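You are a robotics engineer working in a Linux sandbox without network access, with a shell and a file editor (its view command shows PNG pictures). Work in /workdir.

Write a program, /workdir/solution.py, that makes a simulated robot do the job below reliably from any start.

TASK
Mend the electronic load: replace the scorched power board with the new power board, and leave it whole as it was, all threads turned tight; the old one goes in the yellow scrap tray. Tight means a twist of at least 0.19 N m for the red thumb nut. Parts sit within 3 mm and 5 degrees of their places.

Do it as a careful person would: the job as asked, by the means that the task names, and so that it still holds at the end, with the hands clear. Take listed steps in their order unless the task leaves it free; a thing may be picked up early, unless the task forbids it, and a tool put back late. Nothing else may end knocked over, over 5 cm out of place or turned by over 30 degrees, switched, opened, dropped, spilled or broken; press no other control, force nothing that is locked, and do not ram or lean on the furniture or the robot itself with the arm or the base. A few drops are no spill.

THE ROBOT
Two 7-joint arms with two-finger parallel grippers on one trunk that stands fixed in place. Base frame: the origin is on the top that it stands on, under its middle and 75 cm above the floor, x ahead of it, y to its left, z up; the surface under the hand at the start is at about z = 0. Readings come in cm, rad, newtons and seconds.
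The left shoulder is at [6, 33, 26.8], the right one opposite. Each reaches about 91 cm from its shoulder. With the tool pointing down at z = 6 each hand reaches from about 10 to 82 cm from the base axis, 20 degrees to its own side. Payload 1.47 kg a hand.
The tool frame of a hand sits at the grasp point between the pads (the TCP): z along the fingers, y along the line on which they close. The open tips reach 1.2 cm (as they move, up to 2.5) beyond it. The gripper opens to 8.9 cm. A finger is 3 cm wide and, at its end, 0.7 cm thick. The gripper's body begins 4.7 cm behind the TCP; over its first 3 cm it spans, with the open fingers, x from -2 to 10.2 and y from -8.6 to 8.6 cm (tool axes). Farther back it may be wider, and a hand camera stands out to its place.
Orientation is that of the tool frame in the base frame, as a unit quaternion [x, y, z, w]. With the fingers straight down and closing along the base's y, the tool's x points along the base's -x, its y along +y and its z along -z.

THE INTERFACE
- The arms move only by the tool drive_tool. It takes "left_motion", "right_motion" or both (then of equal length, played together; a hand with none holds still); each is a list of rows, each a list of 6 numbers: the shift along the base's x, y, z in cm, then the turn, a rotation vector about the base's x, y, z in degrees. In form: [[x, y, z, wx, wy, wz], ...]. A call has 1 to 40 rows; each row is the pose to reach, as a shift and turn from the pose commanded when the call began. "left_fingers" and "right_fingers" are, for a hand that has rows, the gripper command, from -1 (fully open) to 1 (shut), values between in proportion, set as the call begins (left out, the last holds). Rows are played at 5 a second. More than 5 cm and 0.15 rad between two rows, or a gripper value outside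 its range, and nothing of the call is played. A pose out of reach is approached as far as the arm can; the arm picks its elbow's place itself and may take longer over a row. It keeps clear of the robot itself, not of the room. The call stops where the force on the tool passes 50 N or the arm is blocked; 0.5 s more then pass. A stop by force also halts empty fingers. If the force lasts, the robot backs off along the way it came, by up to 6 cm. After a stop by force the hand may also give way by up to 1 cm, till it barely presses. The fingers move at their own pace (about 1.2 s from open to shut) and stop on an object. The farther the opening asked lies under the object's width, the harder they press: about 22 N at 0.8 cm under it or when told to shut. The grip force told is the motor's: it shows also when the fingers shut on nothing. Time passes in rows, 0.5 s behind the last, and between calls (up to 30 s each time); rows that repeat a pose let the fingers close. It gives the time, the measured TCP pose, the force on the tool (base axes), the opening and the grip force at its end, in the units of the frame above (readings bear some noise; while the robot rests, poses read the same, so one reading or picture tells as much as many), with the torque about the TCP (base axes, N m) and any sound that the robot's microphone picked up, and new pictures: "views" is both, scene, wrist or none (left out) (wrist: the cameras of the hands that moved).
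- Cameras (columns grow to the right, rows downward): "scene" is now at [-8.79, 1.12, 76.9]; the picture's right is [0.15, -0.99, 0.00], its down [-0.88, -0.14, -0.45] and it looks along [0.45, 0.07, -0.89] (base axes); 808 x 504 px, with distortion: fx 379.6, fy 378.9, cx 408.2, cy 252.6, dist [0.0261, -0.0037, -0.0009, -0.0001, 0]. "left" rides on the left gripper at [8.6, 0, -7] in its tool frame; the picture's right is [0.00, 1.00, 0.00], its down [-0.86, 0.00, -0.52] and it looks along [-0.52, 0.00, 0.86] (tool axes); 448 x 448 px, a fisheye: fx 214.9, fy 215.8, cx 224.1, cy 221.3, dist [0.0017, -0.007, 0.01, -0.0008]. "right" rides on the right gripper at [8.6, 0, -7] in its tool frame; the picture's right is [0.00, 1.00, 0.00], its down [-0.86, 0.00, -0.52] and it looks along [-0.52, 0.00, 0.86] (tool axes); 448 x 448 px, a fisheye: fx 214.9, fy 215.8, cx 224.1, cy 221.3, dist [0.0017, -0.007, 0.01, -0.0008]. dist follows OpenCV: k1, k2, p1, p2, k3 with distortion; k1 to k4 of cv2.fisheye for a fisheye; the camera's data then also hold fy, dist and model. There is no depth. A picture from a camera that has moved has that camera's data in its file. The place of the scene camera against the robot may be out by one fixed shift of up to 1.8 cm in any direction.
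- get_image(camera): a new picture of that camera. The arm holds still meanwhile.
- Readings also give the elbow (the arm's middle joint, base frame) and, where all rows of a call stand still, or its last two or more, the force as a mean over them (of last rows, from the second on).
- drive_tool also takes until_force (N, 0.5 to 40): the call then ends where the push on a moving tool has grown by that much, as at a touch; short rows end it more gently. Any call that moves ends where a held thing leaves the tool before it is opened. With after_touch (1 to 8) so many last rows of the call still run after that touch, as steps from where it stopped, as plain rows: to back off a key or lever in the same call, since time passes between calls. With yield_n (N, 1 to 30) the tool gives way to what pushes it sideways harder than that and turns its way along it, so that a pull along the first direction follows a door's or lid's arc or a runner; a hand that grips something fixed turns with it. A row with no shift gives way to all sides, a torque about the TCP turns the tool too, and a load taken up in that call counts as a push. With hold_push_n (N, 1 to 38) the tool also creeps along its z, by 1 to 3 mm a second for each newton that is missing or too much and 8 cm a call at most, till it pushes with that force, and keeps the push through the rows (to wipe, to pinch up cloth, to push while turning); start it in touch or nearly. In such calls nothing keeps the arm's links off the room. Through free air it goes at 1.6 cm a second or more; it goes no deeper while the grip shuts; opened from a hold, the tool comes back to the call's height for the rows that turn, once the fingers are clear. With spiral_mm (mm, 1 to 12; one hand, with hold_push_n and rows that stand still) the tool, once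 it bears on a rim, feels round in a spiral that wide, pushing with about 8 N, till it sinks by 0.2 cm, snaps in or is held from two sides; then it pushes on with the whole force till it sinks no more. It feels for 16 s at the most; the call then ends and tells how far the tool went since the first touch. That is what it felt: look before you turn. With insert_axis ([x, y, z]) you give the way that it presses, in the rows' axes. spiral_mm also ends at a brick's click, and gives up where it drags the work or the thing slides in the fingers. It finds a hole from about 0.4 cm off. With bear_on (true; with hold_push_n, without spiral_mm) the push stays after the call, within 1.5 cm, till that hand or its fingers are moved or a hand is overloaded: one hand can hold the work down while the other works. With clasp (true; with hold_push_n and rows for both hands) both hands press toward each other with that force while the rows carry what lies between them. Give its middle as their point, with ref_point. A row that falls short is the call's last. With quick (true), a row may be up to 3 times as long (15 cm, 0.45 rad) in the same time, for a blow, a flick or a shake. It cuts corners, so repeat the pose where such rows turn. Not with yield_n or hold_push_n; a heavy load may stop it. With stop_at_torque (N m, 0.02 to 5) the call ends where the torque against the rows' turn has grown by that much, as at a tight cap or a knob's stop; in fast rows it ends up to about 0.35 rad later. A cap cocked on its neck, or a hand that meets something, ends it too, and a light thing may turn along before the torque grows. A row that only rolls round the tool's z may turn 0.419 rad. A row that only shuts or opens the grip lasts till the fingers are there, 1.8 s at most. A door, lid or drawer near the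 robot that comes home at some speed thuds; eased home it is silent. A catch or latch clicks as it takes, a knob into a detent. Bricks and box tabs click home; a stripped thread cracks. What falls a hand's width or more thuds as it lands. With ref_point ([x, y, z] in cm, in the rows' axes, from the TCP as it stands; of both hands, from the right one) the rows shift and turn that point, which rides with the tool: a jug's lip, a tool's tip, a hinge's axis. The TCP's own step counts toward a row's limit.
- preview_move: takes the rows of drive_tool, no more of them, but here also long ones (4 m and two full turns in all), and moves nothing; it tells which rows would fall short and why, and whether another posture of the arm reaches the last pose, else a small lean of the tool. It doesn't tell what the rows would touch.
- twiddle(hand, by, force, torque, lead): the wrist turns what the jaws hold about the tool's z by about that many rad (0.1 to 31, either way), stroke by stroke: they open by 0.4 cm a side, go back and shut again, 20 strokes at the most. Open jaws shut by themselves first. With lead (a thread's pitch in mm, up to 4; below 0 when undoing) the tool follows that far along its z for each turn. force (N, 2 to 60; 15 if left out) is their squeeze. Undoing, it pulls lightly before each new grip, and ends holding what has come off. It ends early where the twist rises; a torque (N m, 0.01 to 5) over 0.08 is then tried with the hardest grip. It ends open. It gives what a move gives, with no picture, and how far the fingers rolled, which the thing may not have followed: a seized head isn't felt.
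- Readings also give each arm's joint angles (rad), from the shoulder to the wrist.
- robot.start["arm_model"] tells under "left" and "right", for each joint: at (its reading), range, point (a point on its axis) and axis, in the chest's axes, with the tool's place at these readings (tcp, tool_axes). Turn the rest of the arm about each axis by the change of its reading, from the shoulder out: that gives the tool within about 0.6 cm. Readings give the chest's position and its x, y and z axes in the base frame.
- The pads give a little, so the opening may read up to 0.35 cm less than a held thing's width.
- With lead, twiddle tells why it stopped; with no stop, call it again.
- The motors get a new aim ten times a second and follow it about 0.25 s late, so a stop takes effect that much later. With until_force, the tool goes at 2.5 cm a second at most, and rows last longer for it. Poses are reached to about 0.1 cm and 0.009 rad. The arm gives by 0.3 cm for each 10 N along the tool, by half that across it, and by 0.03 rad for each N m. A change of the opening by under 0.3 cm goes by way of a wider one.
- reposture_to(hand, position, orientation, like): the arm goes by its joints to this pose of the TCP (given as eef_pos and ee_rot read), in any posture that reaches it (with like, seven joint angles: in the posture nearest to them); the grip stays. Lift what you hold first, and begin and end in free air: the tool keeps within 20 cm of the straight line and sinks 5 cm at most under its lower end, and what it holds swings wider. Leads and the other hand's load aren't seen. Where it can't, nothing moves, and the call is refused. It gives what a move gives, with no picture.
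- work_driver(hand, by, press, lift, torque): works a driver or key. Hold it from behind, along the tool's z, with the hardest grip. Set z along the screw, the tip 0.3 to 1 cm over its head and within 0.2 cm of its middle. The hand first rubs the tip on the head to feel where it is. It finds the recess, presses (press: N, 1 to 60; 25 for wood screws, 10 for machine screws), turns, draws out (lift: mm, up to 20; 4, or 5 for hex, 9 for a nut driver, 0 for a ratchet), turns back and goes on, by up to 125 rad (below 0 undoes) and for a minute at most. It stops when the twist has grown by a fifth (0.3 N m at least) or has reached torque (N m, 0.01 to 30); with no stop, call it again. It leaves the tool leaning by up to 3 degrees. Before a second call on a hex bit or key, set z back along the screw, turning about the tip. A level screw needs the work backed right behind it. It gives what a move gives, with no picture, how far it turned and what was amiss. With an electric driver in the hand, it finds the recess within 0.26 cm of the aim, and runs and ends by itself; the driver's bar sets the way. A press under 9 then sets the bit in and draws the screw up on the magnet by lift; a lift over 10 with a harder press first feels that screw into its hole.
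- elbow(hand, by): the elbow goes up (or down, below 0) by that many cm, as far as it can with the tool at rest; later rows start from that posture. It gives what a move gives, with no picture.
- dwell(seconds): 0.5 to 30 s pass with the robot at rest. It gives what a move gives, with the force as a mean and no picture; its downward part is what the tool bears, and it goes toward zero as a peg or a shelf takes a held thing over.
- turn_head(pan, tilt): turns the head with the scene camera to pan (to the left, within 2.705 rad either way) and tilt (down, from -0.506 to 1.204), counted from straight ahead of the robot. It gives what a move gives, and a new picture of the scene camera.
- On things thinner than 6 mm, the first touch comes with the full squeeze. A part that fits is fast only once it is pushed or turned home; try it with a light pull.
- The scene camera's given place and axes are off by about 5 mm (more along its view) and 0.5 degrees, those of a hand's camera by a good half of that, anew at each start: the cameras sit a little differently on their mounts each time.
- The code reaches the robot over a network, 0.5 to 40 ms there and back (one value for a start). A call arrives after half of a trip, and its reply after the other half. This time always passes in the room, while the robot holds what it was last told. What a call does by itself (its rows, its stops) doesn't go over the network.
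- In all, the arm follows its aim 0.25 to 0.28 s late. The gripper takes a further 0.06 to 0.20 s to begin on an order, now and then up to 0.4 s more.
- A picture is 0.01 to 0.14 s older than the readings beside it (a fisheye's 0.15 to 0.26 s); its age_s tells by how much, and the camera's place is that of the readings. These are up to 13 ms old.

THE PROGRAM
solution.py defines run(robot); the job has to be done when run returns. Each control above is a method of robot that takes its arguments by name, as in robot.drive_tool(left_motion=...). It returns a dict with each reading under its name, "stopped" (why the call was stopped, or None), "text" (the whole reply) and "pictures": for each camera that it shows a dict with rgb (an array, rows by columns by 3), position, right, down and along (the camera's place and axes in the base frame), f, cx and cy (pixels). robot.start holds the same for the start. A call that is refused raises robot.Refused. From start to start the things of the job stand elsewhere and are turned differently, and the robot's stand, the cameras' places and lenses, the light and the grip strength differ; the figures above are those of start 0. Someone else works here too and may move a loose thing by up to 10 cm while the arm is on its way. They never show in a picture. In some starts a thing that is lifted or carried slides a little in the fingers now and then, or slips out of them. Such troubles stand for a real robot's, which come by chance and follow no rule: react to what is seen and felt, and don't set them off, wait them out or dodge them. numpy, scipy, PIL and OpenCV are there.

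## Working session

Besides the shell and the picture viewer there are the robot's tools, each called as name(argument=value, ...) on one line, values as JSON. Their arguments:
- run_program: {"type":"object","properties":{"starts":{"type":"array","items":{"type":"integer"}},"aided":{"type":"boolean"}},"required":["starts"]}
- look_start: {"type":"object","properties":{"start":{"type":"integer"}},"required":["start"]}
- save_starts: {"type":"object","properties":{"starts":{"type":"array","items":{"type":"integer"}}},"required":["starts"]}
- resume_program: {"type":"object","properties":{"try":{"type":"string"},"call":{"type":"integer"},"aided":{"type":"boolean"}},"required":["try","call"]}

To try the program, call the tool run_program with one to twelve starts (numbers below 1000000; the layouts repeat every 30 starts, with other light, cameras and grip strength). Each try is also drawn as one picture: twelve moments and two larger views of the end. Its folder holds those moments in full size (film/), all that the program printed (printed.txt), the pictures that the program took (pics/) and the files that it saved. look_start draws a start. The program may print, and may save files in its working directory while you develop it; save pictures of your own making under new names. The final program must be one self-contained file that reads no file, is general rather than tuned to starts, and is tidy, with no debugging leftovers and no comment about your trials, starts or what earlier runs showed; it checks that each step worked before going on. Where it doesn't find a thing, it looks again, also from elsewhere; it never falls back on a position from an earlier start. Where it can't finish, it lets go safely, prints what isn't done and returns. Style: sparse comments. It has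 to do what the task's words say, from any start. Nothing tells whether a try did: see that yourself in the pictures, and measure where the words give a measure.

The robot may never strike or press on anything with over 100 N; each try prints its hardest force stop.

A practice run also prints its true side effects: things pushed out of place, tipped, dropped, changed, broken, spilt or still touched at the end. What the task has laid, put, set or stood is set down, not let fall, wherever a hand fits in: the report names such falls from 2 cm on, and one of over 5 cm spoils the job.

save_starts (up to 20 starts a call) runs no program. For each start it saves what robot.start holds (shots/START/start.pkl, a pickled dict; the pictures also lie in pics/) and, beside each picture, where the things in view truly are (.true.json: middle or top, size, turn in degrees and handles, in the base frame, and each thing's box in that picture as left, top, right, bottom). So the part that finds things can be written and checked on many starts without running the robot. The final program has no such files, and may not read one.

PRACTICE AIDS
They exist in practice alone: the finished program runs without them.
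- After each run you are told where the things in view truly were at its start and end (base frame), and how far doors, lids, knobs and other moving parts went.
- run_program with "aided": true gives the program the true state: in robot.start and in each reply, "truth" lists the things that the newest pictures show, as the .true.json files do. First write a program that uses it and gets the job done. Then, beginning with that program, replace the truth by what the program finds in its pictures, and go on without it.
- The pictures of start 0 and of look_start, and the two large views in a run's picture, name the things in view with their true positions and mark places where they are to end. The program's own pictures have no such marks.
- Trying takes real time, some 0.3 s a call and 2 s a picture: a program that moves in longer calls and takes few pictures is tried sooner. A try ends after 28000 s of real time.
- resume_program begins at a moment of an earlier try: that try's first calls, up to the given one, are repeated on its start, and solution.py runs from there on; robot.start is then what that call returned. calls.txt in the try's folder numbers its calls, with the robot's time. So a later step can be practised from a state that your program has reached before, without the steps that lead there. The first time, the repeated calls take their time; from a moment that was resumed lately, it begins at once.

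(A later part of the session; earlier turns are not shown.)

```bash
cd /workdir && cat src/c_vision.py src/d_arm.py src/e_bench.py
```

```text
# ---------------------------------------------------------------- pictures

OPPONENTS = np.array([[1 / 3, 1 / 3, 1 / 3], [1.2, -1.2, 0], [0.7, 0.7, -1.4]], np.float32)


def ramp(value, zero, one):
    return np.clip((value - zero) / (one - zero), 0, 1)


class View:
    """A picture with its camera, and the solids that are known to stand in the way."""

    def __init__(self, picture, mount=np.eye(4)):
        axes = Rotation.from_matrix(np.transpose([picture['right'], picture['down'], picture['along']]))
        self.told = pose(picture['position'], axes.as_matrix())
        self.camera = self.told @ mount
        self.fisheye = picture['model'] == 'fisheye'
        self.focal, self.centre = np.array([picture['f'], picture['fy']]), np.array([picture['cx'], picture['cy']])
        self.dist = picture['dist']
        self.blockers = []
        rgb = np.asarray(picture['rgb'], np.float32)
        self.size = np.array(rgb.shape[1::-1])
        self.image = cv2.GaussianBlur(rgb @ OPPONENTS.T, (0, 0), 0.6)
        self.classify(rgb)
        self.responses = None

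    def classify(self, rgb):
        """Colours are judged against the blue table, which takes out the light and the colour cast."""
        logs = np.log(cv2.GaussianBlur(rgb, (0, 0), 0.7) + 12)
        light, u, v = logs.mean(2), logs[..., 0] - logs[..., 1], logs[..., 2] - logs[..., 1]
        around = np.array([[x, y, 0] for x in range(0, 50) for y in range(-15, 35)], float)
        pixels = self.project(around)
        samples = np.array([self.read(a, pixels[self.inside(pixels)]) for a in (light, u, v)])
        blue = (samples[0] > 3.8) & (samples[1] < -0.05) & (samples[2] > 0.07)
        if blue.sum() < 20:
            raise Trouble('the table does not show in the picture')
        light, u, v = (a - np.median(sample[blue]) for a, sample in zip((light, u, v), samples))
        plain = ramp(abs(u + v), 0.4, 0.2) * ramp(u - v, 1.1, 0.8)
        self.table = ramp(u - v, 0.26, 0.16) * ramp(abs(u + v), 0.3, 0.15) * ramp(light, -1.2, -0.9)
        self.pale = plain * ramp(u - v, 0.2, 0.3) * ramp(light, -0.2, 0)
        grey = plain * ramp(u - v, 0.08, 0.22)
        self.colours = np.stack([
            ramp(u + v, 0.35, 0.7) * ramp(u, 0.5, 0.8), ramp(v, -0.5, -0.7) * ramp(u, 0, 0.15) * ramp(u, 0.75, 0.6),
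            ramp(u + v, -0.25, -0.45) * ramp(u, 0.25, 0.1), grey * ramp(light, -0.5, -0.1),
            ramp(light, -0.1, -0.4) * ramp(u - v, 0.05, 0.2), grey,
            plain * np.maximum(ramp(u - v, 0.05, 0.2), 0.4)])

    def project(self, points, camera=None):
        camera = self.camera if camera is None else camera
        q = (points - camera[:3, 3]) @ camera[:3, :3]
        r, k = np.hypot(q[..., 0], q[..., 1]) + 1e-12, self.dist
        if self.fisheye:
            a = np.arctan2(r, q[..., 2])
            s = np.minimum(a * a, 2)
            bent = a * (1 + s * (k[0] + s * (k[1] + s * (k[2] + s * k[3]))))
        else:
            a = np.minimum(r / np.maximum(q[..., 2], 1e-6), 2.5)
            bent = a * (1 + a * a * (k[0] + a * a * k[1]))
        return q[..., :2] * (bent / r)[..., None] * self.focal + self.centre

    def inside(self, pixels):
        ok = ((pixels > 5) & (pixels < self.size - 6)).all(-1)
        return ok & (norm(pixels - self.centre, axis=-1) < 225) if self.fisheye else ok

    def read(self, layers, pixels, layer=None):
        x, y = np.moveaxis(np.clip(np.rint(pixels), 0, self.size - 1).astype(int), -1, 0)
        return layers[y, x] if layer is None else layers[layer, y, x]

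    def unhidden(self, points, blockers):
        free = np.ones(len(points), bool)
        for solids, T in blockers:
            back = inv(T)
            local, eye = apply(back, points), apply(back, self.camera[:3, 3])
            for solid in solids:
                free &= ~solid.hides(local, eye)
        return free

    def seen(self, points, own):
        return self.inside(self.project(points)) & self.unhidden(points, own + self.blockers)

    def silhouette(self, shape, T):
        e = shape.edges
        sight = apply(inv(T), self.camera[:3, 3]) - e[:, :3]
        a, b = (sight * e[:, 6:9]).sum(1), (sight * e[:, 9:]).sum(1)
        grazing = shape.is_foot & (a < 0.25 * norm(sight, axis=1))
        index = np.flatnonzero(np.where(shape.is_mark, b > 0, a * b < 0) & ~grazing)
        return index[self.unhidden(apply(T, e[index, :3]), [(shape.solids, T)])]

    def facing(self, shape, T):
        spots = shape.spots
        sight = apply(inv(T), self.camera[:3, 3]) - spots[:, :3]
        spots = spots[(sight * spots[:, 3:6]).sum(1) > 0.3 * norm(sight, axis=1)]
        return spots[self.unhidden(apply(T, spots[:, :3]), [(shape.solids, T)])]

    def match(self, shape, T, reach):
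        """For the outline in sight: its points, their pixels, outward normals, and the nearest edges' offset and strength."""
        index = self.silhouette(shape, T)
        index = index[self.seen(apply(T, shape.edges[index, :3]), [])]
        if len(index) < 6:
            return None
        e, tones = shape.edges[index], shape.tones[index]
        pixels = self.project(apply(T, e[:, :3]))
        along = self.project(apply(T, e[:, :3] + 0.01 * e[:, 3:6])) - pixels
        along /= norm(along, axis=1)[:, None] + 1e-12
        out = self.project(apply(T, e[:, :3] + 0.01 * (e[:, 6:9] + e[:, 9:] * ~shape.is_mark[index, None]))) - pixels
        normals = along[:, ::-1] * [1, -1]
        normals *= np.sign((normals * out).sum(1))[:, None]
        t = np.arange(-reach - 1, reach + 1.01, 0.5)
        grids = [(pixels + s * along)[:, None] + t[:, None] * normals[:, None] for s in (-1, 0, 1)]
        profile = np.mean([cv2.remap(self.image, g.astype(np.float32), None, cv2.INTER_CUBIC) for g in grids], 0)
        step = profile[:, :-2] - profile[:, 2:]
        g = np.where(tones.any(1)[:, None], np.maximum((step * tones[:, None]).sum(2), 0), norm(step, axis=2))
        t, left, mid, right = t[2:-2], g[:, :-2], g[:, 1:-1], g[:, 2:]
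        merit = np.where((mid >= left) & (mid > right), np.sqrt(mid) * np.exp(-0.5 * (t / (0.6 * reach)) ** 2), 0)
        best = np.arange(len(e)), merit.argmax(1)
        a, b, c, found = left[best], mid[best], right[best], merit[best] > 0
        offsets = t[best[1]] + 0.25 * (a - c) / np.minimum(a - 2 * b + c, -1e-9)
        return e[:, :3], pixels, normals, np.where(found, offsets, 0), np.where(found, b, 0)

    def support(self, shape, T):
        """How much of the outline lies on edges, from 0 to 1."""
        found = self.match(shape, T, 2)
        if found is None:
            return 0.0
        *_, offsets, strength = found
        return (ramp(strength, 2, 7) * ramp(abs(offsets), 1.4, 0.6)).sum() / (len(offsets) + 4)

    def likeness(self, shape, T):
        """How well both outline and colours agree with the picture, from 0 to 1."""
        spots = self.facing(shape, T)
        spots = spots[self.seen(apply(T, spots[:, :3]), [])]
        if len(spots) < 2:
            return 0.0
        kinds = spots[:, 6].astype(int)
        agree = self.read(self.colours, self.project(apply(T, spots[:, :3])), kinds)
        return self.support(shape, T) * np.mean([agree[kinds == k].mean() for k in set(kinds)]) ** 0.7

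    def edge_responses(self):
        if self.responses is None:
            gx, gy = (cv2.Sobel(self.image, cv2.CV_32F, *d, scale=1 / 8) for d in ((1, 0), (0, 1)))
            xx, yy, xy = (gx * gx).sum(2), (gy * gy).sum(2), (gx * gy).sum(2)
            angle, strength = 0.5 * np.arctan2(2 * xy, xx - yy), ramp(np.hypot(xx - yy, 2 * xy) ** 0.5, 2, 10)
            bins = [np.float32(strength * np.cos(angle - k * np.pi / 8) ** 10) for k in range(8)]
            self.responses = np.stack([cv2.GaussianBlur(cv2.dilate(b, np.ones((3, 3))), (0, 0), 1.2) for b in bins])
        return self.responses

    def guesses(self, shape, rests, centre, radius, ground=None, count=6):
        """Likely poses of a shape in one of the given rests, within a radius of a place."""
        step = 2.5 * norm(self.camera[:3, 3] - [*centre[:2], 0]) / self.focal[0]
        ticks = np.arange(-math.ceil(radius / step), math.ceil(radius / step) + 1) * step
        grid = np.array([[x, y, 0] for x in ticks for y in ticks if math.hypot(x, y) <= radius + step / 2])
        grid += [*centre[:2], 0]
        if ground is not None:
            grid[:, 2] = ground(grid)
        sight = grid + [0, 0, rests[0][2, 3] + shape.middle[2]]
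        grid = grid[self.inside(self.project(sight))]
        if not len(grid):
            return []
        ranked = []
        for rest in rests:
            T = pose(grid.mean(0)) @ rest
            spots = self.facing(shape, T)
            if not len(spots):
                continue
            kinds = spots[:, 6].astype(int)
            colour = 0
            for k in set(kinds):
                some = spots[kinds == k, :3]
                some = some[np.linspace(0, len(some) - 1, min(len(some), 7)).astype(int)]
                colour += self.read(self.colours[k], self.project(grid[:, None] + apply(rest, some))).mean(1)
            colour /= len(set(kinds))
            keep = np.argsort(-colour)[:600]
            keep = keep[colour[keep] > 0.3]
            if not len(keep):
                continue
            e = shape.edges[self.silhouette(shape, pose(grid[keep].mean(0)) @ rest)]
            e = e[np.linspace(0, len(e) - 1, min(len(e), 60)).astype(int)]
            points = grid[keep, None] + apply(rest, e[:, :3])
            pixels = self.project(points)
            along = self.project(points + 0.05 * e[:, 3:6] @ rest[:3, :3].T) - pixels
            bins = np.rint(np.arctan2(along[..., 0], -along[..., 1]) * 8 / np.pi).astype(int) % 8
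            merit = (self.read(self.edge_responses(), pixels, bins) * self.inside(pixels)).mean(1) * colour[keep]
            ranked += [(merit[i], pose(grid[keep[i]]) @ rest) for i in np.argsort(-merit)[:25]]
        chosen, probes = [], shape.corners[::max(1, len(shape.corners) // 12)]
        for _, T in sorted(ranked, key=lambda r: -r[0]):
            if len(chosen) < count and all(abs(apply(T, probes) - apply(C, probes)).max() > 2.5 * step for C in chosen):
                chosen.append(T)
        return chosen


def solve(jacobian, offsets, strength, reach, now, spread):
    """One robust step for parameters that stand at `now` and are expected within `spread` of zero."""
    prior, step = (0.6 / np.asarray(spread)) ** 2, np.zeros(len(now))
    for scale in (2, 1.5, 1, 1, 1):
        w = ramp(strength, 0, 12) ** 2 / (1 + ((jacobian @ step - offsets) / (0.25 * scale * reach ** 0.7)) ** 2)
        step = np.linalg.solve(jacobian.T @ (jacobian * w[:, None]) + np.diag(prior), jacobian.T @ (w * offsets) - prior * now)
    return now + step


def refine(views, shape, T, spread, frame=None, reaches=(5, 3, 2, 2)):
    """Fit a pose to the pictures. `spread` is its freedom (cm, rad) along and about the axes of `frame`."""
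    frame = pose(apply(T, shape.middle)) if frame is None else frame
    local, x = inv(frame) @ T, np.zeros(6)
    for reach in reaches:
        rows = []
        for view in views:
            found = view.match(shape, frame @ twist(x) @ local, reach)
            if found is not None:
                points, pixels, normals, offsets, strength = found
                moved = [view.project(apply(frame @ twist(x + d) @ local, points)) for d in np.eye(6) * 1e-5]
                rows.append(np.c_[((np.array(moved) - pixels) * normals).sum(2).T / 1e-5, offsets, strength])
        if not rows:
            break
        rows = np.vstack(rows)
        x = solve(rows[:, :6], rows[:, 6], rows[:, 7], reach, x, spread)
    return frame @ twist(x) @ local


def calibrate(views, shape, poses):
    """The error of the hand camera's mount and the shape's one true pose, from its apparent pose in each view."""
    marks = [view.match(shape, T, 2) for view, T in zip(views, poses)]

    def misfit(x):
        T, mount = flat(*(poses[0][:2, 3] + x[6:8]), 0, heading(poses[0][:, 0]) + x[8]), twist(x[:6])
        return np.concatenate([((view.project(apply(T, points), view.told @ mount) - pixels) * normals).sum(1) - offsets
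                               for view, (points, pixels, normals, offsets, _) in zip(views, marks)])

    weights = ramp(np.concatenate([m[4] for m in marks]), 0, 12)
    usual = np.repeat([0.5, 0.006], 3)
    x = least_squares(lambda x: np.r_[misfit(x) * weights, x[:6] / usual], np.zeros(9), loss='soft_l1', f_scale=0.5).x
    return twist(x[:6]), flat(*(poses[0][:2, 3] + x[6:8]), 0, heading(poses[0][:, 0]) + x[8])


ON_TABLE = (1.5, 1.5, 1e-4, 1e-5, 1e-5, 0.2)
ON_SEAT = (0.05, 0.05, 0.1, 0.01, 0.01, 0.01)
HELD_FAST = (0.01, 0.01, 0.01, 0.001, 0.001, 0.001)
HELD_LOOSE = (0.5, 0.01, 0.5, 0.002, 0.3, 0.003)


# ---------------------------------------------------------------- the arm

LEFT_FOLDED = (-1.6, -0.08, 1.8, 0.65, 0.0, 2.2, 2.7)
YAW_RANGE = 158


def line(A, B, step):
    count = max(1, math.ceil(norm(B[:3, 3] - A[:3, 3]) / step))
    return [pose(A[:3, 3] + (B[:3, 3] - A[:3, 3]) * (i + 1) / count, B[:3, :3]) for i in range(count)]


def gripper_command(opening):
    return float(np.clip(1 - opening / 4.44, -1, 1))


def rows_from(start, poses):
    rows, before = [], np.zeros(3)
    for T in poses:
        v = rotvec(T[:3, :3] @ start[:3, :3].T)
        before = min(v, v - 360 * v / (norm(v) + 1e-12), key=lambda w: norm(w - before))
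        rows.append([*map(float, T[:3, 3] - start[:3, 3]), *map(float, before)])
    return rows


class Arm:
    """The right arm. `aim` is the pose last commanded, `tool` the measured one."""

    def __init__(self, robot):
        self.robot, self.reply = robot, robot.start
        self.shoulder = np.add(robot.start['arm_model']['right']['point'][0], robot.start['chest position'])
        self.aim = self.tool
        self.holding = None

    def hand(self, side):
        return pose(self.reply[f'{side}_eef_pos'], Rotation.from_quat(self.reply[f'{side}_ee_rot']).as_matrix())

    @property
    def tool(self):
        return self.hand('right')

    @property
    def opening(self):
        return self.reply['right_opening']

    def call(self, name, **arguments):
        self.reply = getattr(self.robot, name)(**arguments)
        return self.reply['stopped']

    def picture(self, camera):
        return self.robot.get_image(camera=camera)['pictures'][camera]

    def fold_left(self):
        """Put the left arm up, out of the way of the right one and of the head's view."""
        for place in (self.hand('left')[:3, 3] * [1, 1, 0] + UP * 40, (38, 25, 44)):
            start = self.hand('left')
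            rows = rows_from(start, line(start, pose(place, start[:3, :3]), 3))
            if self.call('drive_tool', left_motion=rows, until_force=15):
                raise Trouble('the left hand met something')
        model, T = self.robot.start['arm_model']['left'], pose(self.robot.start['chest position'])
        for point, axis, at, angle in zip(model['point'], model['axis'], model['at'], LEFT_FOLDED):
            T = T @ twist(np.r_[point, np.array(axis) / norm(axis) * (angle - at)]) @ pose(-np.array(point))
        T = T @ pose(model['tcp'], np.transpose(model['tool_axes']))
        self.call('reposture_to', hand='left', position=T[:3, 3].tolist(), like=list(LEFT_FOLDED),
                  orientation=Rotation.from_matrix(T[:3, :3]).as_quat().tolist())
        if norm(self.hand('left')[:3, 3] - T[:3, 3]) > 5:
            raise Trouble('the left arm did not fold')

    def middle_yaw(self, T):
        """The yaw at which the last joint stands in the middle of its range."""
        return heading(T[:3, 3] - 15 * T[:3, 2] - self.shoulder) - 180

    def attitude(self, T):
        """The yaw, counted as the last joint has to turn, and the lean as a rotation vector."""
        *_, z, w = Rotation.from_matrix(T[:3, :3] @ DOWN).as_quat()
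        yaw = self.middle_yaw(T) + wrap(2 * math.degrees(math.atan2(z, w)) - self.middle_yaw(T))
        return yaw, rotvec(turn('z', -yaw) @ T[:3, :3] @ DOWN)

    def between(self, A, B, step, degrees=8):
        (yaw0, lean0), (yaw1, lean1) = self.attitude(A), self.attitude(B)
        count = math.ceil(max(norm(B[:3, 3] - A[:3, 3]) / step, math.hypot(yaw1 - yaw0, norm(lean1 - lean0)) / degrees, 1))
        return [pose(A[:3, 3] + t * (B[:3, 3] - A[:3, 3]), turn('z', yaw0 + t * (yaw1 - yaw0))
                     @ Rotation.from_rotvec(lean0 + t * (lean1 - lean0), degrees=True).as_matrix() @ DOWN)
                for t in np.arange(1, count + 1) / count]

    def through(self, stops, step, degrees=8):
        path = [self.aim]
        for stop in stops:
            path += self.between(path[-1], stop, step, degrees)
        return path

    def short_rows(self, poses):
        """The numbers, from 1, of the poses that the arm would not reach if it went through them."""
        try:
            text = self.robot.preview_move(right_motion=rows_from(self.aim, poses))['text']
        except self.robot.Refused:
            return set(range(1, len(poses) + 1))
        if 'fall short' not in text:
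            return set()
        return {int(n) for n in re.findall(r'\d+', text.split('(')[0])}

    def play(self, poses, **options):
        """Go through the poses; tells why it stopped early, if it did."""
        while poses:
            start = self.aim
            swept = np.cumsum([norm(rotvec(B[:3, :3] @ A[:3, :3].T)) for A, B in zip([start] + poses, poses[:40])])
            count = max(1, int((swept < 176).sum()))
            stopped = self.call('drive_tool', right_motion=rows_from(start, poses[:count]), **options)
            self.aim, poses = poses[count - 1], poses[count:]
            if stopped and 'on the row' in stopped:
                way = self.aim[:3, 3] - start[:3, 3]
                self.aim = pose(self.aim[:3, 3] + way * (way @ (self.tool - self.aim)[:3, 3]) / (way @ way), self.aim[:3, :3])
            elif stopped:
                self.aim = self.tool
            if self.holding and (self.opening < self.holding - 0.7 or stopped and 'left the tool' in stopped):
                self.holding = None
                raise Lost('it slipped out of the fingers')
            if stopped:
                return stopped
        return None

    def go(self, poses, **options):
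        """Move through free air and come to rest."""
        stopped = self.play(poses + poses[-1:] * 2, **options)
        error = np.r_[(self.tool - self.aim)[:3, 3], np.radians(rotvec(self.tool[:3, :3] @ self.aim[:3, :3].T))]
        note('go', self.aim[:3, 3], round(self.attitude(self.aim)[0]), 'err', error[:3] * 10, np.degrees(error[3:]), stopped)  #dev
        if stopped or norm(error[:3]) > 0.5 or norm(error[3:]) > 0.04:
            self.aim = self.tool
            raise Trouble('the hand did not get where it was sent')
        # Stops leave the robot's own aim a little unknown; the readings bring it back.
        self.aim = pose(self.aim[:3, 3] + error[:3] / 4, twist(error / 4)[:3, :3] @ self.aim[:3, :3])

    def meets(self, goal, force, step=0.4):
        """Go straight toward a place until the force has grown; tells whether it did."""
        return bool(self.play(line(self.aim, pose(goal[:3, 3], self.aim[:3, :3]), step), until_force=force))

    def rise(self, by, force, step=0.4):
        return self.meets(raised(self.aim, by), force, step)

    def grip(self, opening):
        self.holding = None
        self.play([self.aim], right_fingers=gripper_command(opening))

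    def feel(self, count=4):
        """Force and torque on the tool at rest."""
        readings = []
        for _ in range(count):
            self.call('dwell', seconds=0.5)
            readings.append([*self.reply.get('right_mean force', self.reply['right_wrist_force']), *self.reply['right_ft_torque']])
        note('feel', np.array(readings)[:, 5], np.mean(readings, 0))  #dev
        return np.mean(readings, 0)


# ---------------------------------------------------------------- the bench

CELL, CORNER, CELLS = 0.25, np.array([-20.0, -50.0]), (440, 480)
CLUTTER, TALL = 5.2, 30.0


def cells(points):
    index = np.rint((np.asarray(points)[..., :2] - CORNER) / CELL).astype(int)
    return tuple(np.moveaxis(np.clip(index, 0, np.array(CELLS) - 1), -1, 0))


def footprint(points):
    mask = np.zeros(CELLS, np.uint8)
    cv2.fillConvexPoly(mask, cv2.convexHull(np.int32(np.transpose(cells(points)[::-1]))), 1)
    return mask > 0


def grown(heights, by):
    size = 2 * round(by / CELL) + 1
    return cv2.dilate(heights, cv2.getStructuringElement(cv2.MORPH_ELLIPSE, (size, size)))


class Bench:
    """What the head sees of the table: where it is bare, and how high the other things on it may be."""

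    def __init__(self, view, things, limbs):
        self.grid = np.dstack([*(np.indices(CELLS) * CELL + CORNER[:, None, None]), np.zeros(CELLS)])
        known, robot = np.zeros((2, *view.table.shape), np.uint8)
        for thing in things:
            for solid in thing.solids:
                hull = cv2.convexHull(np.int32(view.project(apply(thing.pose, solid.corners()))))
                cv2.fillConvexPoly(known, hull, 1)
        known = cv2.dilate(known, np.ones((9, 9)))
        for point in np.vstack([np.linspace(a, b, 30) for a, b in limbs]):
            depth = (point - view.camera[:3, 3]) @ view.camera[:3, 2]
            if depth > 10:
                cv2.circle(robot, np.int32(view.project(point)).tolist(), int(9 * view.focal[0] / depth), 1, -1)
        pixels = view.project(self.grid)
        bare = (view.read(view.table, pixels) > 0.5) & view.inside(pixels)
        other = np.uint8(~bare & (view.read(known, pixels) == 0))
        other = cv2.morphologyEx(other, cv2.MORPH_OPEN, np.ones((5, 5)))
        other = cv2.morphologyEx(other, cv2.MORPH_CLOSE, np.ones((9, 9)))
        self.bare = (other == 0) & (view.read(known, pixels) == 0)
        self.fixed = np.float32(other) * CLUTTER

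        # Large pale sheets are leaflets, which stand and lean back.
        pale = np.uint8((view.read(view.pale, pixels) > 0.5) & view.inside(pixels) & (view.read(known | robot, pixels) == 0))
        count, labels, stats, _ = cv2.connectedComponentsWithStats(cv2.morphologyEx(pale, cv2.MORPH_OPEN, np.ones((3, 3))))
        for label in range(1, count):
            if stats[label, cv2.CC_STAT_AREA] * CELL ** 2 > 120:
                sheet = footprint(self.grid[labels == label])
                inward = cv2.distanceTransform(np.uint8(sheet), cv2.DIST_L2, 5) * CELL
                self.fixed = np.maximum(self.fixed, np.float32(sheet) * np.minimum(TALL, 4 * inward + 3))
                self.bare &= ~sheet

    def heights(self, things):
        heights = self.fixed.copy()
        for thing in things:
            for solid in thing.solids:
                corners = apply(thing.pose, solid.corners())
                np.maximum(heights, corners[:, 2].max(), out=heights, where=footprint(corners))
        return heights


def sunk(heights, points):
    """How far the points would have to rise to be clear."""
    return (heights[cells(points)] - points[..., 2]).max(-1)
```

```bash
cd /workdir && sed -n 1,360p src/f_job.py
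```

```text
# ---------------------------------------------------------------- the job

WORK = np.array([26.0, 14.0, 0.0])
OPEN_AIR = [(27, 2, 18), (30, -8, 20), (24, 10, 18)]
LOOK, CARRY = 3.0, 3.6
LEANS = (0, 8, -8, 15, -15, 25, -25)
PECKS = [(0, 0)] * 2 + [(r * math.cos(a), r * math.sin(a)) for r, start in ((0.11, 0), (0.2, 0.5))
                        for a in start + np.array([0, 3, 1, 4, 2, 5]) * np.pi / 3]


class Eyes:
    """Where the things are, and how to look for them."""

    def __init__(self, robot):
        self.arm = Arm(robot)
        self.load = Thing('load', LOAD, 0.4, 360, 0.5, [LOAD[0], *walls(4.24, 2.94, 0.3, 4.6, FRAME_TOP), *LOAD[2:]])
        self.tray = Thing('scrap tray', TRAY, 0.6, 180, 0.4,
                          [Prism(TRAY[0].outline, 0, TRAY_FLOOR), *walls(6.2, 4.7, 0.3, 0, 2.8)])
        self.old = make_board('scorched board', 'dark', 'dark', 0.35)
        self.new = make_board('new board', 'green', 'yellow', 0.45)
        self.sink = make_plate('heat sink', SINK, 5.2, 1.37, 6.2, 1.0, 0.3)
        self.fan = make_plate('fan', FAN, 8.1, 0.66, 5.0, 1.6, 0.35)
        self.spacers = make_pair('spacer', SPACER, 5.7, 0.88, 1.8, 1.6, 0.4)
        self.nuts = make_pair('nut', NUT, 8.4, 0.8, 2.55, 0.9, 0.45)
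        self.parts = [self.new, self.old, self.sink, *self.spacers, self.fan, *self.nuts]
        for part in self.parts[1:]:
            part.seated = True
        self.held = self.hold = self.bench = None
        self.mount, self.head_shift = np.eye(4), np.eye(4)

    def standing(self, *but):
        return [t for t in (self.load, self.tray, *self.parts) if t.pose is not None and t is not self.held and t not in but]

    def assembly(self):
        """The load with what now sits on its studs."""
        on = [p.moved(part.seat[:3, 3]) for part in self.parts[2:] if part.seated for p in part.shape.prisms if p.facing > 0]
        return Shape(LOAD + on, 0.6)

    def settle(self, thing, T):
        if thing is self.load:
            for part in self.parts:
                if part.seated:
                    part.pose = T @ (part.seat if thing.pose is None else inv(thing.pose) @ part.pose)
        thing.pose = T if thing.pose is None else thing.alike(T, thing.pose)

    def look(self):
        view = View(self.arm.picture('right'), self.mount)
        view.hand = [(fingers(self.arm.opening) + [PALM], self.arm.tool)]
        return view

    def head_view(self, pan=0.35, down=1.12):
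        self.arm.call('turn_head', pan=pan, tilt=down)
        view = View(self.arm.picture('scene'))
        view.camera, view.hand = self.head_shift @ view.camera, []
        return view

    def screen(self, view, *but):
        """Tell the view what may hide things in it."""
        view.blockers = view.hand + [(t.solids, t.pose) for t in self.standing(*but)]
        if self.held and self.held not in but:
            view.blockers.append((self.held.solids, self.arm.tool @ self.hold))

    def spot(self, thing, view, centre=None, radius=13):
        """Find a thing in a picture, where it is expected or else round about; tells whether that worked."""
        shape, found = thing.shape, []
        if thing.pose is not None:
            self.screen(view, thing)
            T = refine([view], shape, thing.pose, ON_TABLE, reaches=(8, 5, 3, 2, 2))
            found.append((view.likeness(shape, T) + 0.08, T))
        if not found or found[0][0] < thing.sure + 0.25:
            self.screen(view, thing, *[p for p in self.parts if p.seated and thing is self.load])
            shape = self.assembly() if thing is self.load else shape
            for T in view.guesses(shape, thing.rests(), thing.pose[:3, 3] if centre is None else centre, radius):
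                T = refine([view], shape, T, ON_TABLE)
                found.append((view.likeness(shape, T), T))
        likeness, T = max(found, key=lambda f: f[0], default=(0, None))
        note('spot', thing.name, np.array([f[0] for f in found]), T is not None and T[:3, 3], T is not None and round(heading(T[:, 0]), 1), thing.pose is not None and T is not None and round(thing.apart(thing.pose, T), 2))  #dev
        if likeness < thing.sure:
            return False
        if thing is self.load and thing.pose is not None and thing.apart(thing.pose, T) < 0.15:
            yaw = heading(T[:, 0]) + wrap(heading(thing.pose[:, 0]) - heading(T[:, 0])) / 2
            T = flat(*(T[:3, 3] + thing.pose[:3, 3]) / 2, yaw)
        self.settle(thing, T)
        return True

    def check_hold(self, view):
        """Follow the held part if it has slid between the pads."""
        part, tool = self.held, self.arm.tool
        self.screen(view, part)
        pads = tool @ pose(UP * 2)
        kept = refine([view], part.shape, tool @ self.hold, HELD_FAST, pads)
        slid = refine([view], part.shape, tool @ self.hold, HELD_LOOSE, pads, (10, 6, 4, 2, 2))
        note('hold', part.name, np.array([view.likeness(part.shape, T) for T in (kept, slid)]), (inv(tool) @ slid - self.hold)[:3, 3], rotvec((inv(tool) @ slid @ inv(self.hold))[:3, :3]))  #dev
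        if view.likeness(part.shape, slid) > view.likeness(part.shape, kept) + 0.15:
            self.hold = inv(tool) @ slid


class Moves(Eyes):
    """Getting the hand about without touching anything."""

    def hand_points(self, opening, tips=True):
        return undersides(fingers(opening)[0 if tips else 4:] + HOUSING)

    def clear(self, T, opening, heights, tips=True):
        return sunk(heights, apply(T, self.hand_points(opening, tips))) < -0.2

    def detour(self, goal, place):
        return [pose(place, self.arm.aim[:3, :3]), pose(place, goal[:3, :3])]

    def lead_in(self, T):
        """A roomy way to above a pose, for asking what the arm can reach."""
        up = [raised(U, max(0, 18 - U[2, 3])) for U in (self.arm.aim, T)]
        return self.arm.through([up[0], *self.detour(T, OPEN_AIR[0]), up[1]], 25, 80)[1:]

    def in_reach(self, T, above=LOOK):
        if abs(self.arm.attitude(T)[0] - self.arm.middle_yaw(T)) > YAW_RANGE:
            return False
        path = self.lead_in(T) + [raised(T, above), T]
        return not self.arm.short_rows(path) & {len(path) - 1, len(path)}

    def route(self, stops, heights, points):
        """Rows through the stops, as low as is safe with a part in hand, and the height at which they end."""
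        path = self.arm.through(stops, 1.6 if self.held else 2.5)
        given = np.array([T[2, 3] for T in path])
        need = given + [sunk(heights, apply(T, points)) for T in path]
        if need.max() > max(24, need[0] + 2, need[-1] + 2):
            return None
        level = np.r_[max(need[0], given[0]), need[1:-1], max(need[-1], given[-1])]
        level = np.minimum(np.maximum.accumulate(level), np.maximum.accumulate(level[::-1])[::-1])
        if not self.held or len(stops) > 1:
            level = np.maximum(level, given)
        corners = [raised(path[0], level[0] - given[0])]
        for i in range(1, len(path)):
            if min(level[i - 1:i + 1]) < max(need[i - 1:i + 1]) - 0.4:
                low = i - 1 if level[i - 1] < level[i] else i
                corners.append(raised(path[low], max(level[i - 1:i + 1]) - given[low]))
            corners.append(raised(path[i], level[i] - given[i]))
        return self.arm.through(corners, 2.1 if self.held else 4, 8.3)[1:]

    def travel(self, goal, opening=None):
        """Go to a pose over whatever stands between."""
        arm = self.arm
        heights = np.maximum(grown(self.bench.heights(self.standing()), 1.5) + 1, CARRY)
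        points = [self.hand_points(w) for w in {arm.opening, opening or arm.opening}]
        points = np.vstack(points + ([apply(self.hold, self.held.points)] if self.held else []))
        for stops in [[]] + [self.detour(goal, place) for place in OPEN_AIR]:
            rows = self.route(stops + [goal], heights, points)
            if rows and not arm.short_rows(rows[::-max(3, len(rows) // 35 + 1)][::-1] + [goal]):
                break
        else:
            raise Trouble('there is no free way for the hand')
        note('travel', len(stops), len(rows), 'top', round(max(T[2, 3] for T in rows), 1))  #dev
        arm.go(rows, **({} if opening is None else {'right_fingers': gripper_command(opening)}))
        if opening is not None and abs(arm.opening - opening) > 0.3:
            arm.grip(opening)
        if arm.aim[2, 3] > goal[2, 3] + 0.15:
            if arm.meets(goal, 5, 0.5):
                raise Trouble('the hand met something on its way down')
            arm.go([goal])

    def views_of(self, place, yaws, height):
        """Pictures of a place from above, with the hand turned each way that it can be."""
        heights = grown(self.bench.heights(self.standing()), 1.5)
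        inward = (OPEN_AIR[0] - place) * [1, 1, 0]
        inward /= max(norm(inward), 12)
        for count, yaw in enumerate(yaws):
            for shift in (0, 4, 8, 12):
                T = flat(*(place + inward * shift)[:2], height, yaw) @ pose((2, 4.5 * (-1) ** count, 0), DOWN)
                if self.clear(T, 8.8, heights) and self.in_reach(T, 0):
                    self.travel(T, None if self.held else 8.8)
                    yield self.look()
                    break

    def hunt(self, thing):
        """Look for a thing round its last place from several sides, then all over the table."""
        note('hunt', thing.name)  #dev
        centre = thing.middle()
        for view in self.views_of(centre, (-20, -140, -260, -80), max(centre[2] + 9, 14)):
            if self.spot(thing, view, centre, 18):
                return
        self.travel(pose((34, -22, 30), DOWN))
        if self.spot(thing, self.head_view(), WORK, 35):
            return
        for place in ((20, 0, 0), (20, 20, 0), (38, 0, 0), (36, 24, 0)):
            for view in self.views_of(np.array(place, float), (-20, -160), 16):
                if self.spot(thing, view, place, 18):
                    return
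        raise Trouble(f'the {thing.name} is nowhere to be seen')

    def follow(self, thing, view):
        """Bring a thing's pose up to date; tells whether it was where it was expected."""
        before, here = thing.pose, self.spot(thing, view)
        if not here:
            self.hunt(thing)
        return here and thing.apart(before, thing.pose) < 0.7

    def survey(self):
        """Find the things from the head, calibrate the hand's camera on the load, and map the table."""
        arm = self.arm
        arm.go(arm.through([raised(arm.aim, max(0, 37 - arm.aim[2, 3])), pose((34, -22, 37), DOWN)], 3)[1:])
        arm.fold_left()
        wanted, view = (self.load, self.tray, self.new), None
        for pan, down in ((0.35, 1.12), (0.1, 1.2), (0.6, 1.0), (0.3, 0.9)):
            if any(t.pose is None for t in wanted):
                other = self.head_view(pan, down)
                view = view or other
                for thing in wanted:
                    if thing.pose is None:
                        self.spot(thing, other, WORK, 34)
        if self.load.pose is None:
            raise Trouble('the load is nowhere to be seen')
        self.map_bench(view)
        seen = self.load.pose
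        moved = self.calibrate_hand()
        if not moved:
            self.head_shift = self.load.pose @ inv(seen)
            view.camera = self.head_shift @ view.camera
            for thing in (self.tray, self.new):
                if thing.pose is not None:
                    thing.pose = self.head_shift @ thing.pose
            self.map_bench(view)
        for thing in wanted:
            if thing.pose is None:
                thing.pose = pose(WORK)
                self.hunt(thing)

    def map_bench(self, view):
        start, limbs = self.arm.robot.start, []
        self.elbows = getattr(self, 'elbows', None) or {s: (self.arm.reply[f'{s}_elbow'], self.arm.hand(s)) for s in ('left', 'right')}
        for side, (elbow, hand) in self.elbows.items():
            shoulder = np.add(start['arm_model'][side]['point'][0], start['chest position'])
            joints = [shoulder * [1, 1, 0], shoulder, elbow, apply(hand, -24 * UP), hand[:3, 3]]
            limbs += zip(joints, joints[1:])
        self.bench = Bench(view, self.standing(), limbs)

    def calibrate_hand(self):
        """Tells whether the load was somewhere else than the head saw it."""
        shape, start = self.assembly(), self.load.pose
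        for _ in range(3):
            views, poses = [], []
            for view in self.views_of(apply(self.load.pose, [1, 0, 0]), (10, -10, -60, -100, -140, -180), 15.5):
                view.blockers = view.hand
                tries = view.guesses(shape, [pose(axes=self.load.pose[:3, :3])], self.load.pose[:3, 3], 3.5, count=4)
                tries = [refine([view], shape, T, (1, 1, 1, 0.01, 0.01, 0.05), reaches=(8, 5, 3, 2, 2)) for T in tries]
                T = max(tries, key=lambda T: view.likeness(shape, T), default=None)
                note('cal view', T is not None and round(view.likeness(shape, T), 2))  #dev
                if T is None or view.likeness(shape, T) < 0.55:
                    break
                views.append(view)
                poses.append(T)
            if len(views) >= 3:
                for _ in range(2):
                    mount, T = calibrate(views, shape, poses)
                    poses = [T] * len(views)
                    for view in views:
                        view.camera = view.told @ mount
                note('cal', mount[:3, 3], rotvec(mount[:3, :3]), T[:3, 3], heading(T[:, 0]), np.array([v.likeness(shape, T) for v in views]))  #dev
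                if min(view.likeness(shape, T) for view in views) > 0.5:
                    self.mount = mount
                    self.settle(self.load, T)
                    return self.load.apart(start, T) > 3
            self.hunt(self.load)
        raise Trouble("the hand's camera could not be calibrated")


class Job(Moves):
    """Taking parts and putting them where they belong."""

    def lands(self, part, goal, hold, width, heights):
        """Whether the hand can put a part that it holds so at a goal, and let go there."""
        T, on_table = goal @ inv(hold), goal[2, 3] < 0.2
        return self.clear(T, width + part.slack, heights, on_table) and self.in_reach(T, self.drop(part, goal))

    def drop(self, part, goal):
        return CARRY if goal[2, 3] < 2 else part.depth + 1

    def choose_grasp(self, part, goals):
        """A spin and lean of the hand at which it can take the part; if there is one, such as serves at a goal too."""
        heights, fallback = grown(self.bench.heights(self.standing(part)), 0.25), None
        if part.period:
            spins = list(part.widths)
        elif part.seated:
            spins = [heading(part.pose[:3, :3].T @ self.load.pose[:3, 1]) + a for a in (180, 0)]
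        else:
            spins = sorted(range(0, 360, 30), key=lambda s: abs(wrap(heading(part.pose[:, 0]) + s + 40)))
        for lean in LEANS:
            for spin in spins:
                T, width = part.pose @ part.grasp(spin, lean), part.width(spin)
                if self.clear(T, width + part.slack, heights, not part.seated) and self.in_reach(T):
                    hold = inv(part.grasp(spin if part.period else 0, lean))
                    if not goals or any(self.lands(part, goal, hold, width, heights) for goal in goals):
                        return spin, lean
                    fallback = fallback or (spin, lean)
                    if not part.period:
                        break
        if fallback is None:
            raise Trouble(f'the {part.name} is out of reach')
        return fallback

    def close_on(self, part, choose):
        """Come to the part from above and shut the fingers on it; gives the grasp."""
        arm = self.arm
        for _ in range(5):
            spin, lean = choose()
            note('grasp', part.name, round(spin), lean)  #dev
            grasp, opening = part.grasp(spin, lean), part.width(spin) + part.slack
            self.travel(raised(part.pose @ grasp, LOOK), opening)
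            if self.follow(self.load if part.seated else part, self.look()):
                break
        else:
            raise Trouble(f'the {part.name} does not stay in its place')
        target = part.pose @ grasp
        arm.go(arm.between(arm.aim, raised(target, LOOK - 0.5), 2))
        if arm.meets(target, 5):
            raise Trouble(f'the fingers met something above the {part.name}')
        self.shut(part, part.width(spin))
        return spin, lean

    def shut(self, part, width):
        self.arm.grip(0)
        if abs(self.arm.opening - width) > 0.3:
            note('opening', self.arm.opening)  #dev
            self.arm.grip(width + part.slack)
            raise Trouble(f'the fingers did not get the {part.name}')

    def have(self, part, spin, lean):
        """The pads have centred the part and turned it square; along them it is where it was seen."""
        shift = apply(inv(self.arm.tool), apply(part.pose, part.pinch)) - apply(inv(part.grasp(spin, lean)), part.pinch)
        self.held, self.hold = part, pose(shift * [1, 0, 1]) @ inv(part.grasp(spin if part.period else 0, lean))
        self.width = self.arm.holding = part.width(spin)
        note('have', part.name, shift)  #dev

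    def take(self, part, goals=()):
        if self.held is part:
            return
        if part.lost:
            self.hunt(part)
            part.lost = False
        if part.seated and part in self.nuts:
            self.unscrew(part)
        else:
            self.have(part, *self.close_on(part, lambda: self.choose_grasp(part, goals)))
        top = raised(self.arm.aim, self.load.pose[2, 3] + part.seat[2, 3] + part.depth + 1 - part.pose[2, 3] if part.seated else 1)
        part.seated = False
        for _ in range(6):
            if not self.arm.meets(top, 8):
                return
            top = self.give_way() @ top
        raise Trouble(f'the {part.name} is stuck')

    def give_way(self):
        """A small shift with the sideways push on the tool."""
        push = self.arm.feel(1)[:3] * [1, 1, 0]
        return pose(push * 0.05 / max(norm(push), 1.5))

    def height_over(self, goal):
        return (self.arm.tool @ self.hold)[2, 3] - goal[2, 3]
```

```bash
cd /workdir && sed -n 361,720p src/f_job.py
```

```text
    def lower(self, goal, shift=np.eye(4), careful=()):
        """Lower the held part until it touches, slowly where that is expected; gives its height over the goal."""
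        target, rows = shift @ goal @ inv(self.hold), []
        height = self.arm.aim[2, 3] - target[2, 3]
        start, span = self.arm.aim[:3, 3] - target[:3, 3], max(height + 0.35, 0.1)
        while height > -0.35:
            height -= 0.1 if any(-0.35 < height - level < 0.65 for level in (0, *careful)) else 0.35
            rows.append(pose(target[:3, 3] + UP * height + start * [1, 1, 0] * max(0, 1 - len(rows)) / 2, self.arm.aim[:3, :3]))
        touched = self.arm.play(rows, until_force=3)
        note('lower', self.held.name, bool(touched), round(self.height_over(goal), 2), ((self.arm.tool @ self.hold) - goal)[:2, 3] * 10)  #dev
        return self.height_over(goal)

    def let_go(self, T):
        part, self.held = self.held, None
        part.pose = T
        self.arm.grip(self.width + part.slack)
        if self.arm.rise(LOOK, 8, 0.5):
            raise Trouble(f'the fingers caught on the {part.name}')
        self.arm.go([self.arm.aim])

    def first_landing(self, goals):
        heights = grown(self.bench.heights(self.standing()), 0.25)
        return next((goal for goal in goals if self.lands(self.held, goal, self.hold, self.width, heights)), None)

    def spots(self, part, taken):
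        """Poses on the bare table with room round them; first those near the load and away from the robot."""
        grid = self.bench.grid[::6, ::6].reshape(-1, 3)
        right, left, mast = (norm(grid[:, :2] - self.arm.shoulder[:2] * side, axis=1) for side in (1, [1, -1], 0))
        ease = np.min([right - 18, 69 - right, left - 17, mast - 12, grid[:, 0] - 4, self.load.pose[0, 3] + 8 - grid[:, 0]], 0)
        cost = norm(grid - self.load.pose[:3, 3], axis=1) + 3 * np.maximum(5 - ease, 0)
        grid, cost = grid[ease > 0], cost[ease > 0]
        room, found = cv2.distanceTransform(np.uint8(~taken), cv2.DIST_L2, 5) * CELL, []
        for spin in (0, -45, -90, 45, -135, 90, -180):
            T = flat(0, 0, 0, heading(self.load.pose[:, 0]) + spin)
            fits = room[cells(grid[:, None] + apply(T, part.points))].min(1) > (1.5 if part.period == 180 else 2.2)
            found += [(cost[i] + abs(spin) / 25, pose(grid[i]) @ T) for i in np.flatnonzero(fits)]
        return [T for _, T in sorted(found, key=lambda f: f[0])]

    def arrange(self, parts, taken, heights):
        """A spot for each of the parts, or None."""
        if not parts:
            return {}
        part, tried = parts[0], []
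        hold, width = (self.hold, self.width) if part is self.held else (inv(part.grasp(0, 0)), part.width(0))
        for T in self.spots(part, taken):
            if len(tried) < 15 and all(part.apart(T, U) > 4 for U in tried) and self.lands(part, T, hold, width, heights):
                rest = self.arrange(parts[1:], taken | footprint(apply(T, part.shape.corners)), heights)
                if rest is not None:
                    return {part: T, **rest}
                tried.append(T)
        return None

    def parking(self, part):
        """A spot for the held part that leaves room for the two plates."""
        heights = self.bench.heights(self.standing())
        taken = ~self.bench.bare | (heights > 0)
        taken |= grown(np.uint8(footprint(apply(self.load.pose, self.load.shape.corners))), 1) > 0
        plates = [p for p in (self.sink, self.fan) if p.seated and self.old.seated or p is part]
        for parts in (plates + [part] * (part not in plates), [part]):
            spots = self.arrange(parts, taken, grown(heights, 0.25))
            if spots:
                return spots[part]
        raise Trouble(f'there is no room for the {part.name}')

    def vacant(self, view, part, goal):
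        self.screen(view)
        points = self.bench.grid[grown(np.uint8(footprint(apply(goal, part.shape.corners))), 1) > 0]
        points = points[view.seen(points, [])]
        note('vacant', len(points), len(points) and (view.read(view.table, view.project(points)) < 0.5).mean())  #dev
        return (view.read(view.table, view.project(points)) < 0.5).sum() < 0.25 * len(points) + 10

    def park(self, part):
        """Take a part and set it down on the table."""
        self.take(part)
        goal = self.parking(part)
        self.travel(raised(goal @ inv(self.hold), CARRY))
        view = self.look()
        self.check_hold(view)
        if self.vacant(view, part, goal):
            self.arm.go(self.arm.between(self.arm.aim, raised(goal @ inv(self.hold), CARRY - 0.5), 2))
            if self.lower(goal) < 0.45:
                self.let_go(goal)
                self.follow(part, self.look())
                return
        self.bench.bare &= ~footprint(apply(goal, part.shape.corners))
        raise Trouble(f'something is in the way of the {part.name}')

    def tray_goals(self):
        return [self.tray.pose @ flat(0, 0, TRAY_FLOOR, a + b) @ pose((0.7, 0, 0)) for b in (0, 12, -12) for a in (0, 180)]

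    def carry(self, part, goals, base):
        """Bring a part to above a goal on a base that may have been moved; gives the goal."""
        self.take(part, goals())
        for _ in range(4):
            goal = self.first_landing(sorted(goals(), key=lambda T: norm(rotvec(T[:3, :3] @ (self.arm.aim @ self.hold)[:3, :3].T))))
            if goal is None:
                self.park(part)
                raise Trouble(f'the {part.name} needs another grip')
            on_base = inv(base.pose) @ goal
            self.travel(raised(goal @ inv(self.hold), self.drop(part, goal)))
            view, hold = self.look(), self.hold
            self.check_hold(view)
            if self.follow(base, view) and part.apart(hold, self.hold) < 0.3:
                return base.pose @ on_base
        raise Trouble(f'the {part.name} could not be lined up')

    def in_tray(self, part):
        return part is not self.held and (abs(apply(inv(self.tray.pose) @ part.pose, part.shape.corners)) < [6.3, 4.8, 4]).all()

    def scrap(self, part):
        goal = self.carry(part, self.tray_goals, self.tray)
        self.arm.go(self.arm.between(self.arm.aim, raised(goal @ inv(self.hold), CARRY - 0.3), 2))
        if self.lower(goal) > 0.6:
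            raise Trouble(f'the {part.name} does not go into the tray')
        self.let_go(goal)
        self.follow(part, self.look())
        if not self.in_tray(part):
            raise Trouble(f'the {part.name} is not in the tray')

    def seat_goals(self, part):
        return [self.load.pose @ part.seat @ flat(0, 0, 0, spin) for spin in ((0,) if part.period else (-90, 90))]

    def pecks(self, part, goal):
        """Hold the part just over its place, a little differently each time; gives the goal and the shift."""
        on_load = inv(self.load.pose) @ goal
        for count, (x, y) in enumerate(PECKS):
            if count:
                self.arm.rise(part.depth + (0.3 if count % 4 != 1 else 1) - self.height_over(goal), 10)
            if count % 4 == 1:
                self.arm.go([self.arm.aim])
                view = self.look()
                self.check_hold(view)
                if not self.follow(self.load, view):
                    break
                goal = self.load.pose @ on_load
            shift = pose((x, y, 0))
            self.arm.go(self.arm.between(self.arm.aim, raised(shift @ goal @ inv(self.hold), part.depth + 0.3), 2))
            yield goal, shift
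        raise Trouble(f'the {part.name} does not go onto its place')

    def fit(self, part):
        """Put a part on its seat, over the studs or into the frame."""
        for goal, shift in self.pecks(part, self.carry(part, lambda: self.seat_goals(part), self.load)):
            for _ in range(6):
                height = self.lower(goal, shift, [part.depth])
                if not 0.18 < height < part.depth - 0.4:
                    break
                shift = self.give_way() @ shift
            if height <= 0.18:
                break
        part.seated = True
        self.let_go(goal)
        self.confirm(part)

    def misplacement(self, part, view):
        """How far from its seat the picture shows a part."""
        self.screen(view, part)
        seat = self.load.pose @ part.seat
        T = refine([view], part.shape, seat, ON_SEAT)
        note('seat', part.name, round(view.likeness(part.shape, T), 2), (inv(seat) @ T)[:3, 3], rotvec((inv(seat) @ T)[:3, :3]))  #dev
        return part.apart(seat, T) if view.likeness(part.shape, T) > part.sure * 0.7 else math.inf

    def confirm(self, part):
        view = self.look()
        if self.follow(self.load, view) and self.misplacement(part, view) < 0.3:
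            return
        for view in self.views_of(part.middle(), (0, -90, -180), 15):
            if self.follow(self.load, view) and self.misplacement(part, view) < 0.3:
                return
        part.seated, part.lost = False, True
        raise Trouble(f'the {part.name} is not on its seat')

    def arc(self, nut):
        """The lean of the hand, and the lowest and highest spin about the stud, for strokes of up to 170 degrees."""
        arm, seat = self.arm, self.load.pose @ nut.seat
        heights, best = grown(self.bench.heights(self.standing(nut)), 0.25), (0, 0, 0)
        middle = arm.middle_yaw(seat @ nut.grasp(0, 0)) - heading(seat[:, 0])
        spins = middle + np.arange(-150, 151, 12.0)
        for lean in (0, 6, 10, 14):
            poses = [seat @ nut.grasp(spin, lean) for spin in spins]
            lead = self.lead_in(poses[12]) + poses[12:0:-4]
            short = arm.short_rows(lead + [raised(T, LOOK) for T in poses])
            free = [len(lead) + i + 1 not in short and self.clear(T, 3.5, heights, False) for i, T in enumerate(poses)]
            for high in range(len(spins) - 1, -1, -1):
                low = high
                while free[high] and low > max(0, high - 14) and free[low - 1]:
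                    low -= 1
                if spins[high] - spins[low] > best[2] - best[1] + 1:
                    best = lean, spins[low], spins[high]
            if best[2] - best[1] > 130:
                break
        note('arc', nut.name, np.array(best))  #dev
        if best[2] - best[1] < 45:
            raise Trouble(f'the {nut.name} is out of reach')
        return best

    def stroke(self, centre, degrees, climb, **options):
        """Turn the hand about an upright axis."""
        start = self.arm.aim
        count = math.ceil(abs(degrees) / (21 if tilt(start @ pose(axes=DOWN)) < 0.6 else 8))
        turns = [flat(*centre[:2], climb * t, degrees * t) @ flat(*-centre[:2]) for t in np.arange(1, count + 1) / count]
        return self.arm.play([T @ start for T in turns], **options)

    def regrip(self, nut, spin, lean):
        """Open, turn back to the given spin, and shut on the nut again."""
        arm, target = self.arm, nut.pose @ nut.grasp(spin, lean)
        arm.grip(nut.width(0) + nut.slack)
        self.stroke(nut.pose[:3, 3], arm.attitude(target)[0] - arm.attitude(arm.aim)[0], 0)
        arm.go(arm.between(arm.aim, target, 1))
        self.shut(nut, nut.width(0))

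    def on_thread(self):
        return self.arm.rise(0.5, 4, 0.1)

    def grip_on_stud(self, nut, end):
        arcs = []

        def choose():
            nut.pose = raised(self.load.pose @ nut.seat, nut.pose[2, 3] - nut.seat[2, 3])
            arcs.append(self.arc(nut))
            return arcs[-1][end], arcs[-1][0]

        self.close_on(nut, choose)
        return arcs[-1]

    def unscrew(self, nut):
        lean, low, high = self.grip_on_stud(nut, 1)
        climb = THREAD_PITCH * (high - low) / 360
        for _ in range(math.ceil(1.6 * nut.depth / climb)):
            self.have(nut, low, lean)
            self.held = self.arm.holding = None
            if self.stroke(nut.pose[:3, 3], high - low, climb):
                raise Trouble(f'the {nut.name} does not turn')
            nut.pose = raised(nut.pose, climb)
            if not self.on_thread():
                self.held, self.arm.holding = nut, self.width
                note('free', nut.pose[2, 3])  #dev
                return
            self.regrip(nut, low, lean)
        raise Trouble(f'the {nut.name} does not come off')

    def start_thread(self, nut):
        lean, low, high = self.arc(nut)
        climb = THREAD_PITCH * (high - low) / 360
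        goal = self.carry(nut, lambda: [self.load.pose @ nut.seat @ flat(0, 0, 0, high)], self.load)
        for goal, shift in self.pecks(nut, goal):
            self.arm.rise(-0.7, 3, 0.1)
            height, centre = self.height_over(goal), (shift @ goal)[:3, 3]
            note('touch', round(height, 2), ((self.arm.tool @ self.hold) - goal)[:2, 3] * 10)  #dev
            if abs(height - nut.depth + 0.05) > 0.25:
                continue
            before = self.arm.attitude(self.arm.aim)[0]
            cocked = self.stroke(centre, low - high, -climb - 0.03, stop_at_torque=0.15)
            if not cocked and self.on_thread():
                self.held, nut.seated = None, True
                nut.pose = raised(self.load.pose @ nut.seat, height - climb)
                self.regrip(nut, high, lean)
                return lean, low, high
            self.stroke(centre, before - self.arm.attitude(self.arm.aim)[0], climb)

    def screw_on(self, nut):
        arm = self.arm
        lean, low, high = self.grip_on_stud(nut, 2) if nut.seated else self.start_thread(nut)
        for _ in range(math.ceil(1.6 * nut.depth / THREAD_PITCH * 360 / (high - low))):
            before = arm.attitude(arm.aim)[0]
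            snug = self.stroke(nut.pose[:3, 3], low - high, THREAD_PITCH * (low - high) / 360, stop_at_torque=0.12)
            nut.pose = raised(nut.pose, THREAD_PITCH * (arm.attitude(arm.aim)[0] - before) / 360)
            note('stroke', round(nut.pose[2, 3], 3), snug and snug[:70], arm.reply['right_wrist_force'], arm.reply['right_ft_torque'])  #dev
            self.regrip(nut, high, lean)
            if snug and self.tighten(nut):
                break
            if snug:
                self.regrip(nut, high, lean)
        else:
            raise Trouble(f'the {nut.name} does not get tight')
        self.held, self.width = nut, nut.width(0)
        self.let_go(self.load.pose @ nut.seat)
        self.confirm(nut)

    def tighten(self, nut):
        """Turn on in small steps until the twist at rest is enough; tells whether it got there."""
        for _ in range(14):
            self.stroke(nut.pose[:3, 3], -3, 0)
            twist_now = self.arm.feel(2)[5]
            if twist_now > TIGHT - 0.04 and (twist_now + 3 * self.arm.feel(6)[5]) / 4 > TIGHT:
                return True
        return False

    def recover(self):
        """Get the hand clear after a step has failed."""
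        arm = self.arm
        if self.held and not arm.holding:
            part, self.held = self.held, None
            part.pose, part.seated, part.lost = arm.tool @ self.hold, False, True
            part.pose = flat(*part.pose[:2, 3], 0, heading(part.pose[:, 0]))
        if not self.held and arm.opening < 3.4:
            arm.grip(3.4)
        arm.rise(LOOK, 10)

    def insist(self, step, part):
        for attempt in range(6):
            try:
                if attempt:
                    self.recover()
                return step(part)
            except (Trouble, self.arm.robot.Refused) as trouble:
                print(f'{part.name}: {trouble}')
                note('TROUBLE', part.name, trouble)  #dev
        raise Trouble(f'gave up on the {part.name}')

    def steps(self):
        return ([(f'take off the {p.name}', self.park, p) for p in (*self.nuts, self.fan, *self.spacers, self.sink)]
                + [('put the scorched board in the tray', self.scrap, self.old)]
                + [(f'fit the {p.name}', self.fit, p) for p in (self.new, self.sink, *self.spacers, self.fan)]
                + [(f'screw on the {p.name}', self.screw_on, p) for p in self.nuts])

    def withdraw(self):
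        self.recover()
        if self.held:
            self.park(self.held)
        self.travel(pose(OPEN_AIR[1], DOWN), 8.8)


def run(robot):
    job = Job(robot)
    steps = job.steps()
    JOB.append(job)  #dev
    try:
        job.survey()
        while steps:
            note('STEP', steps[0][0])  #dev
            job.insist(*steps[0][1:])
            steps.pop(0)
        print('The load is mended.')
    except (Trouble, robot.Refused) as trouble:
        print(f'Stopped: {trouble}. Not done: {", ".join(step[0] for step in steps)}.')
    try:
        if job.bench:
            job.withdraw()
    except (Trouble, robot.Refused) as trouble:
        print(f'The hand could not withdraw: {trouble}.')
```

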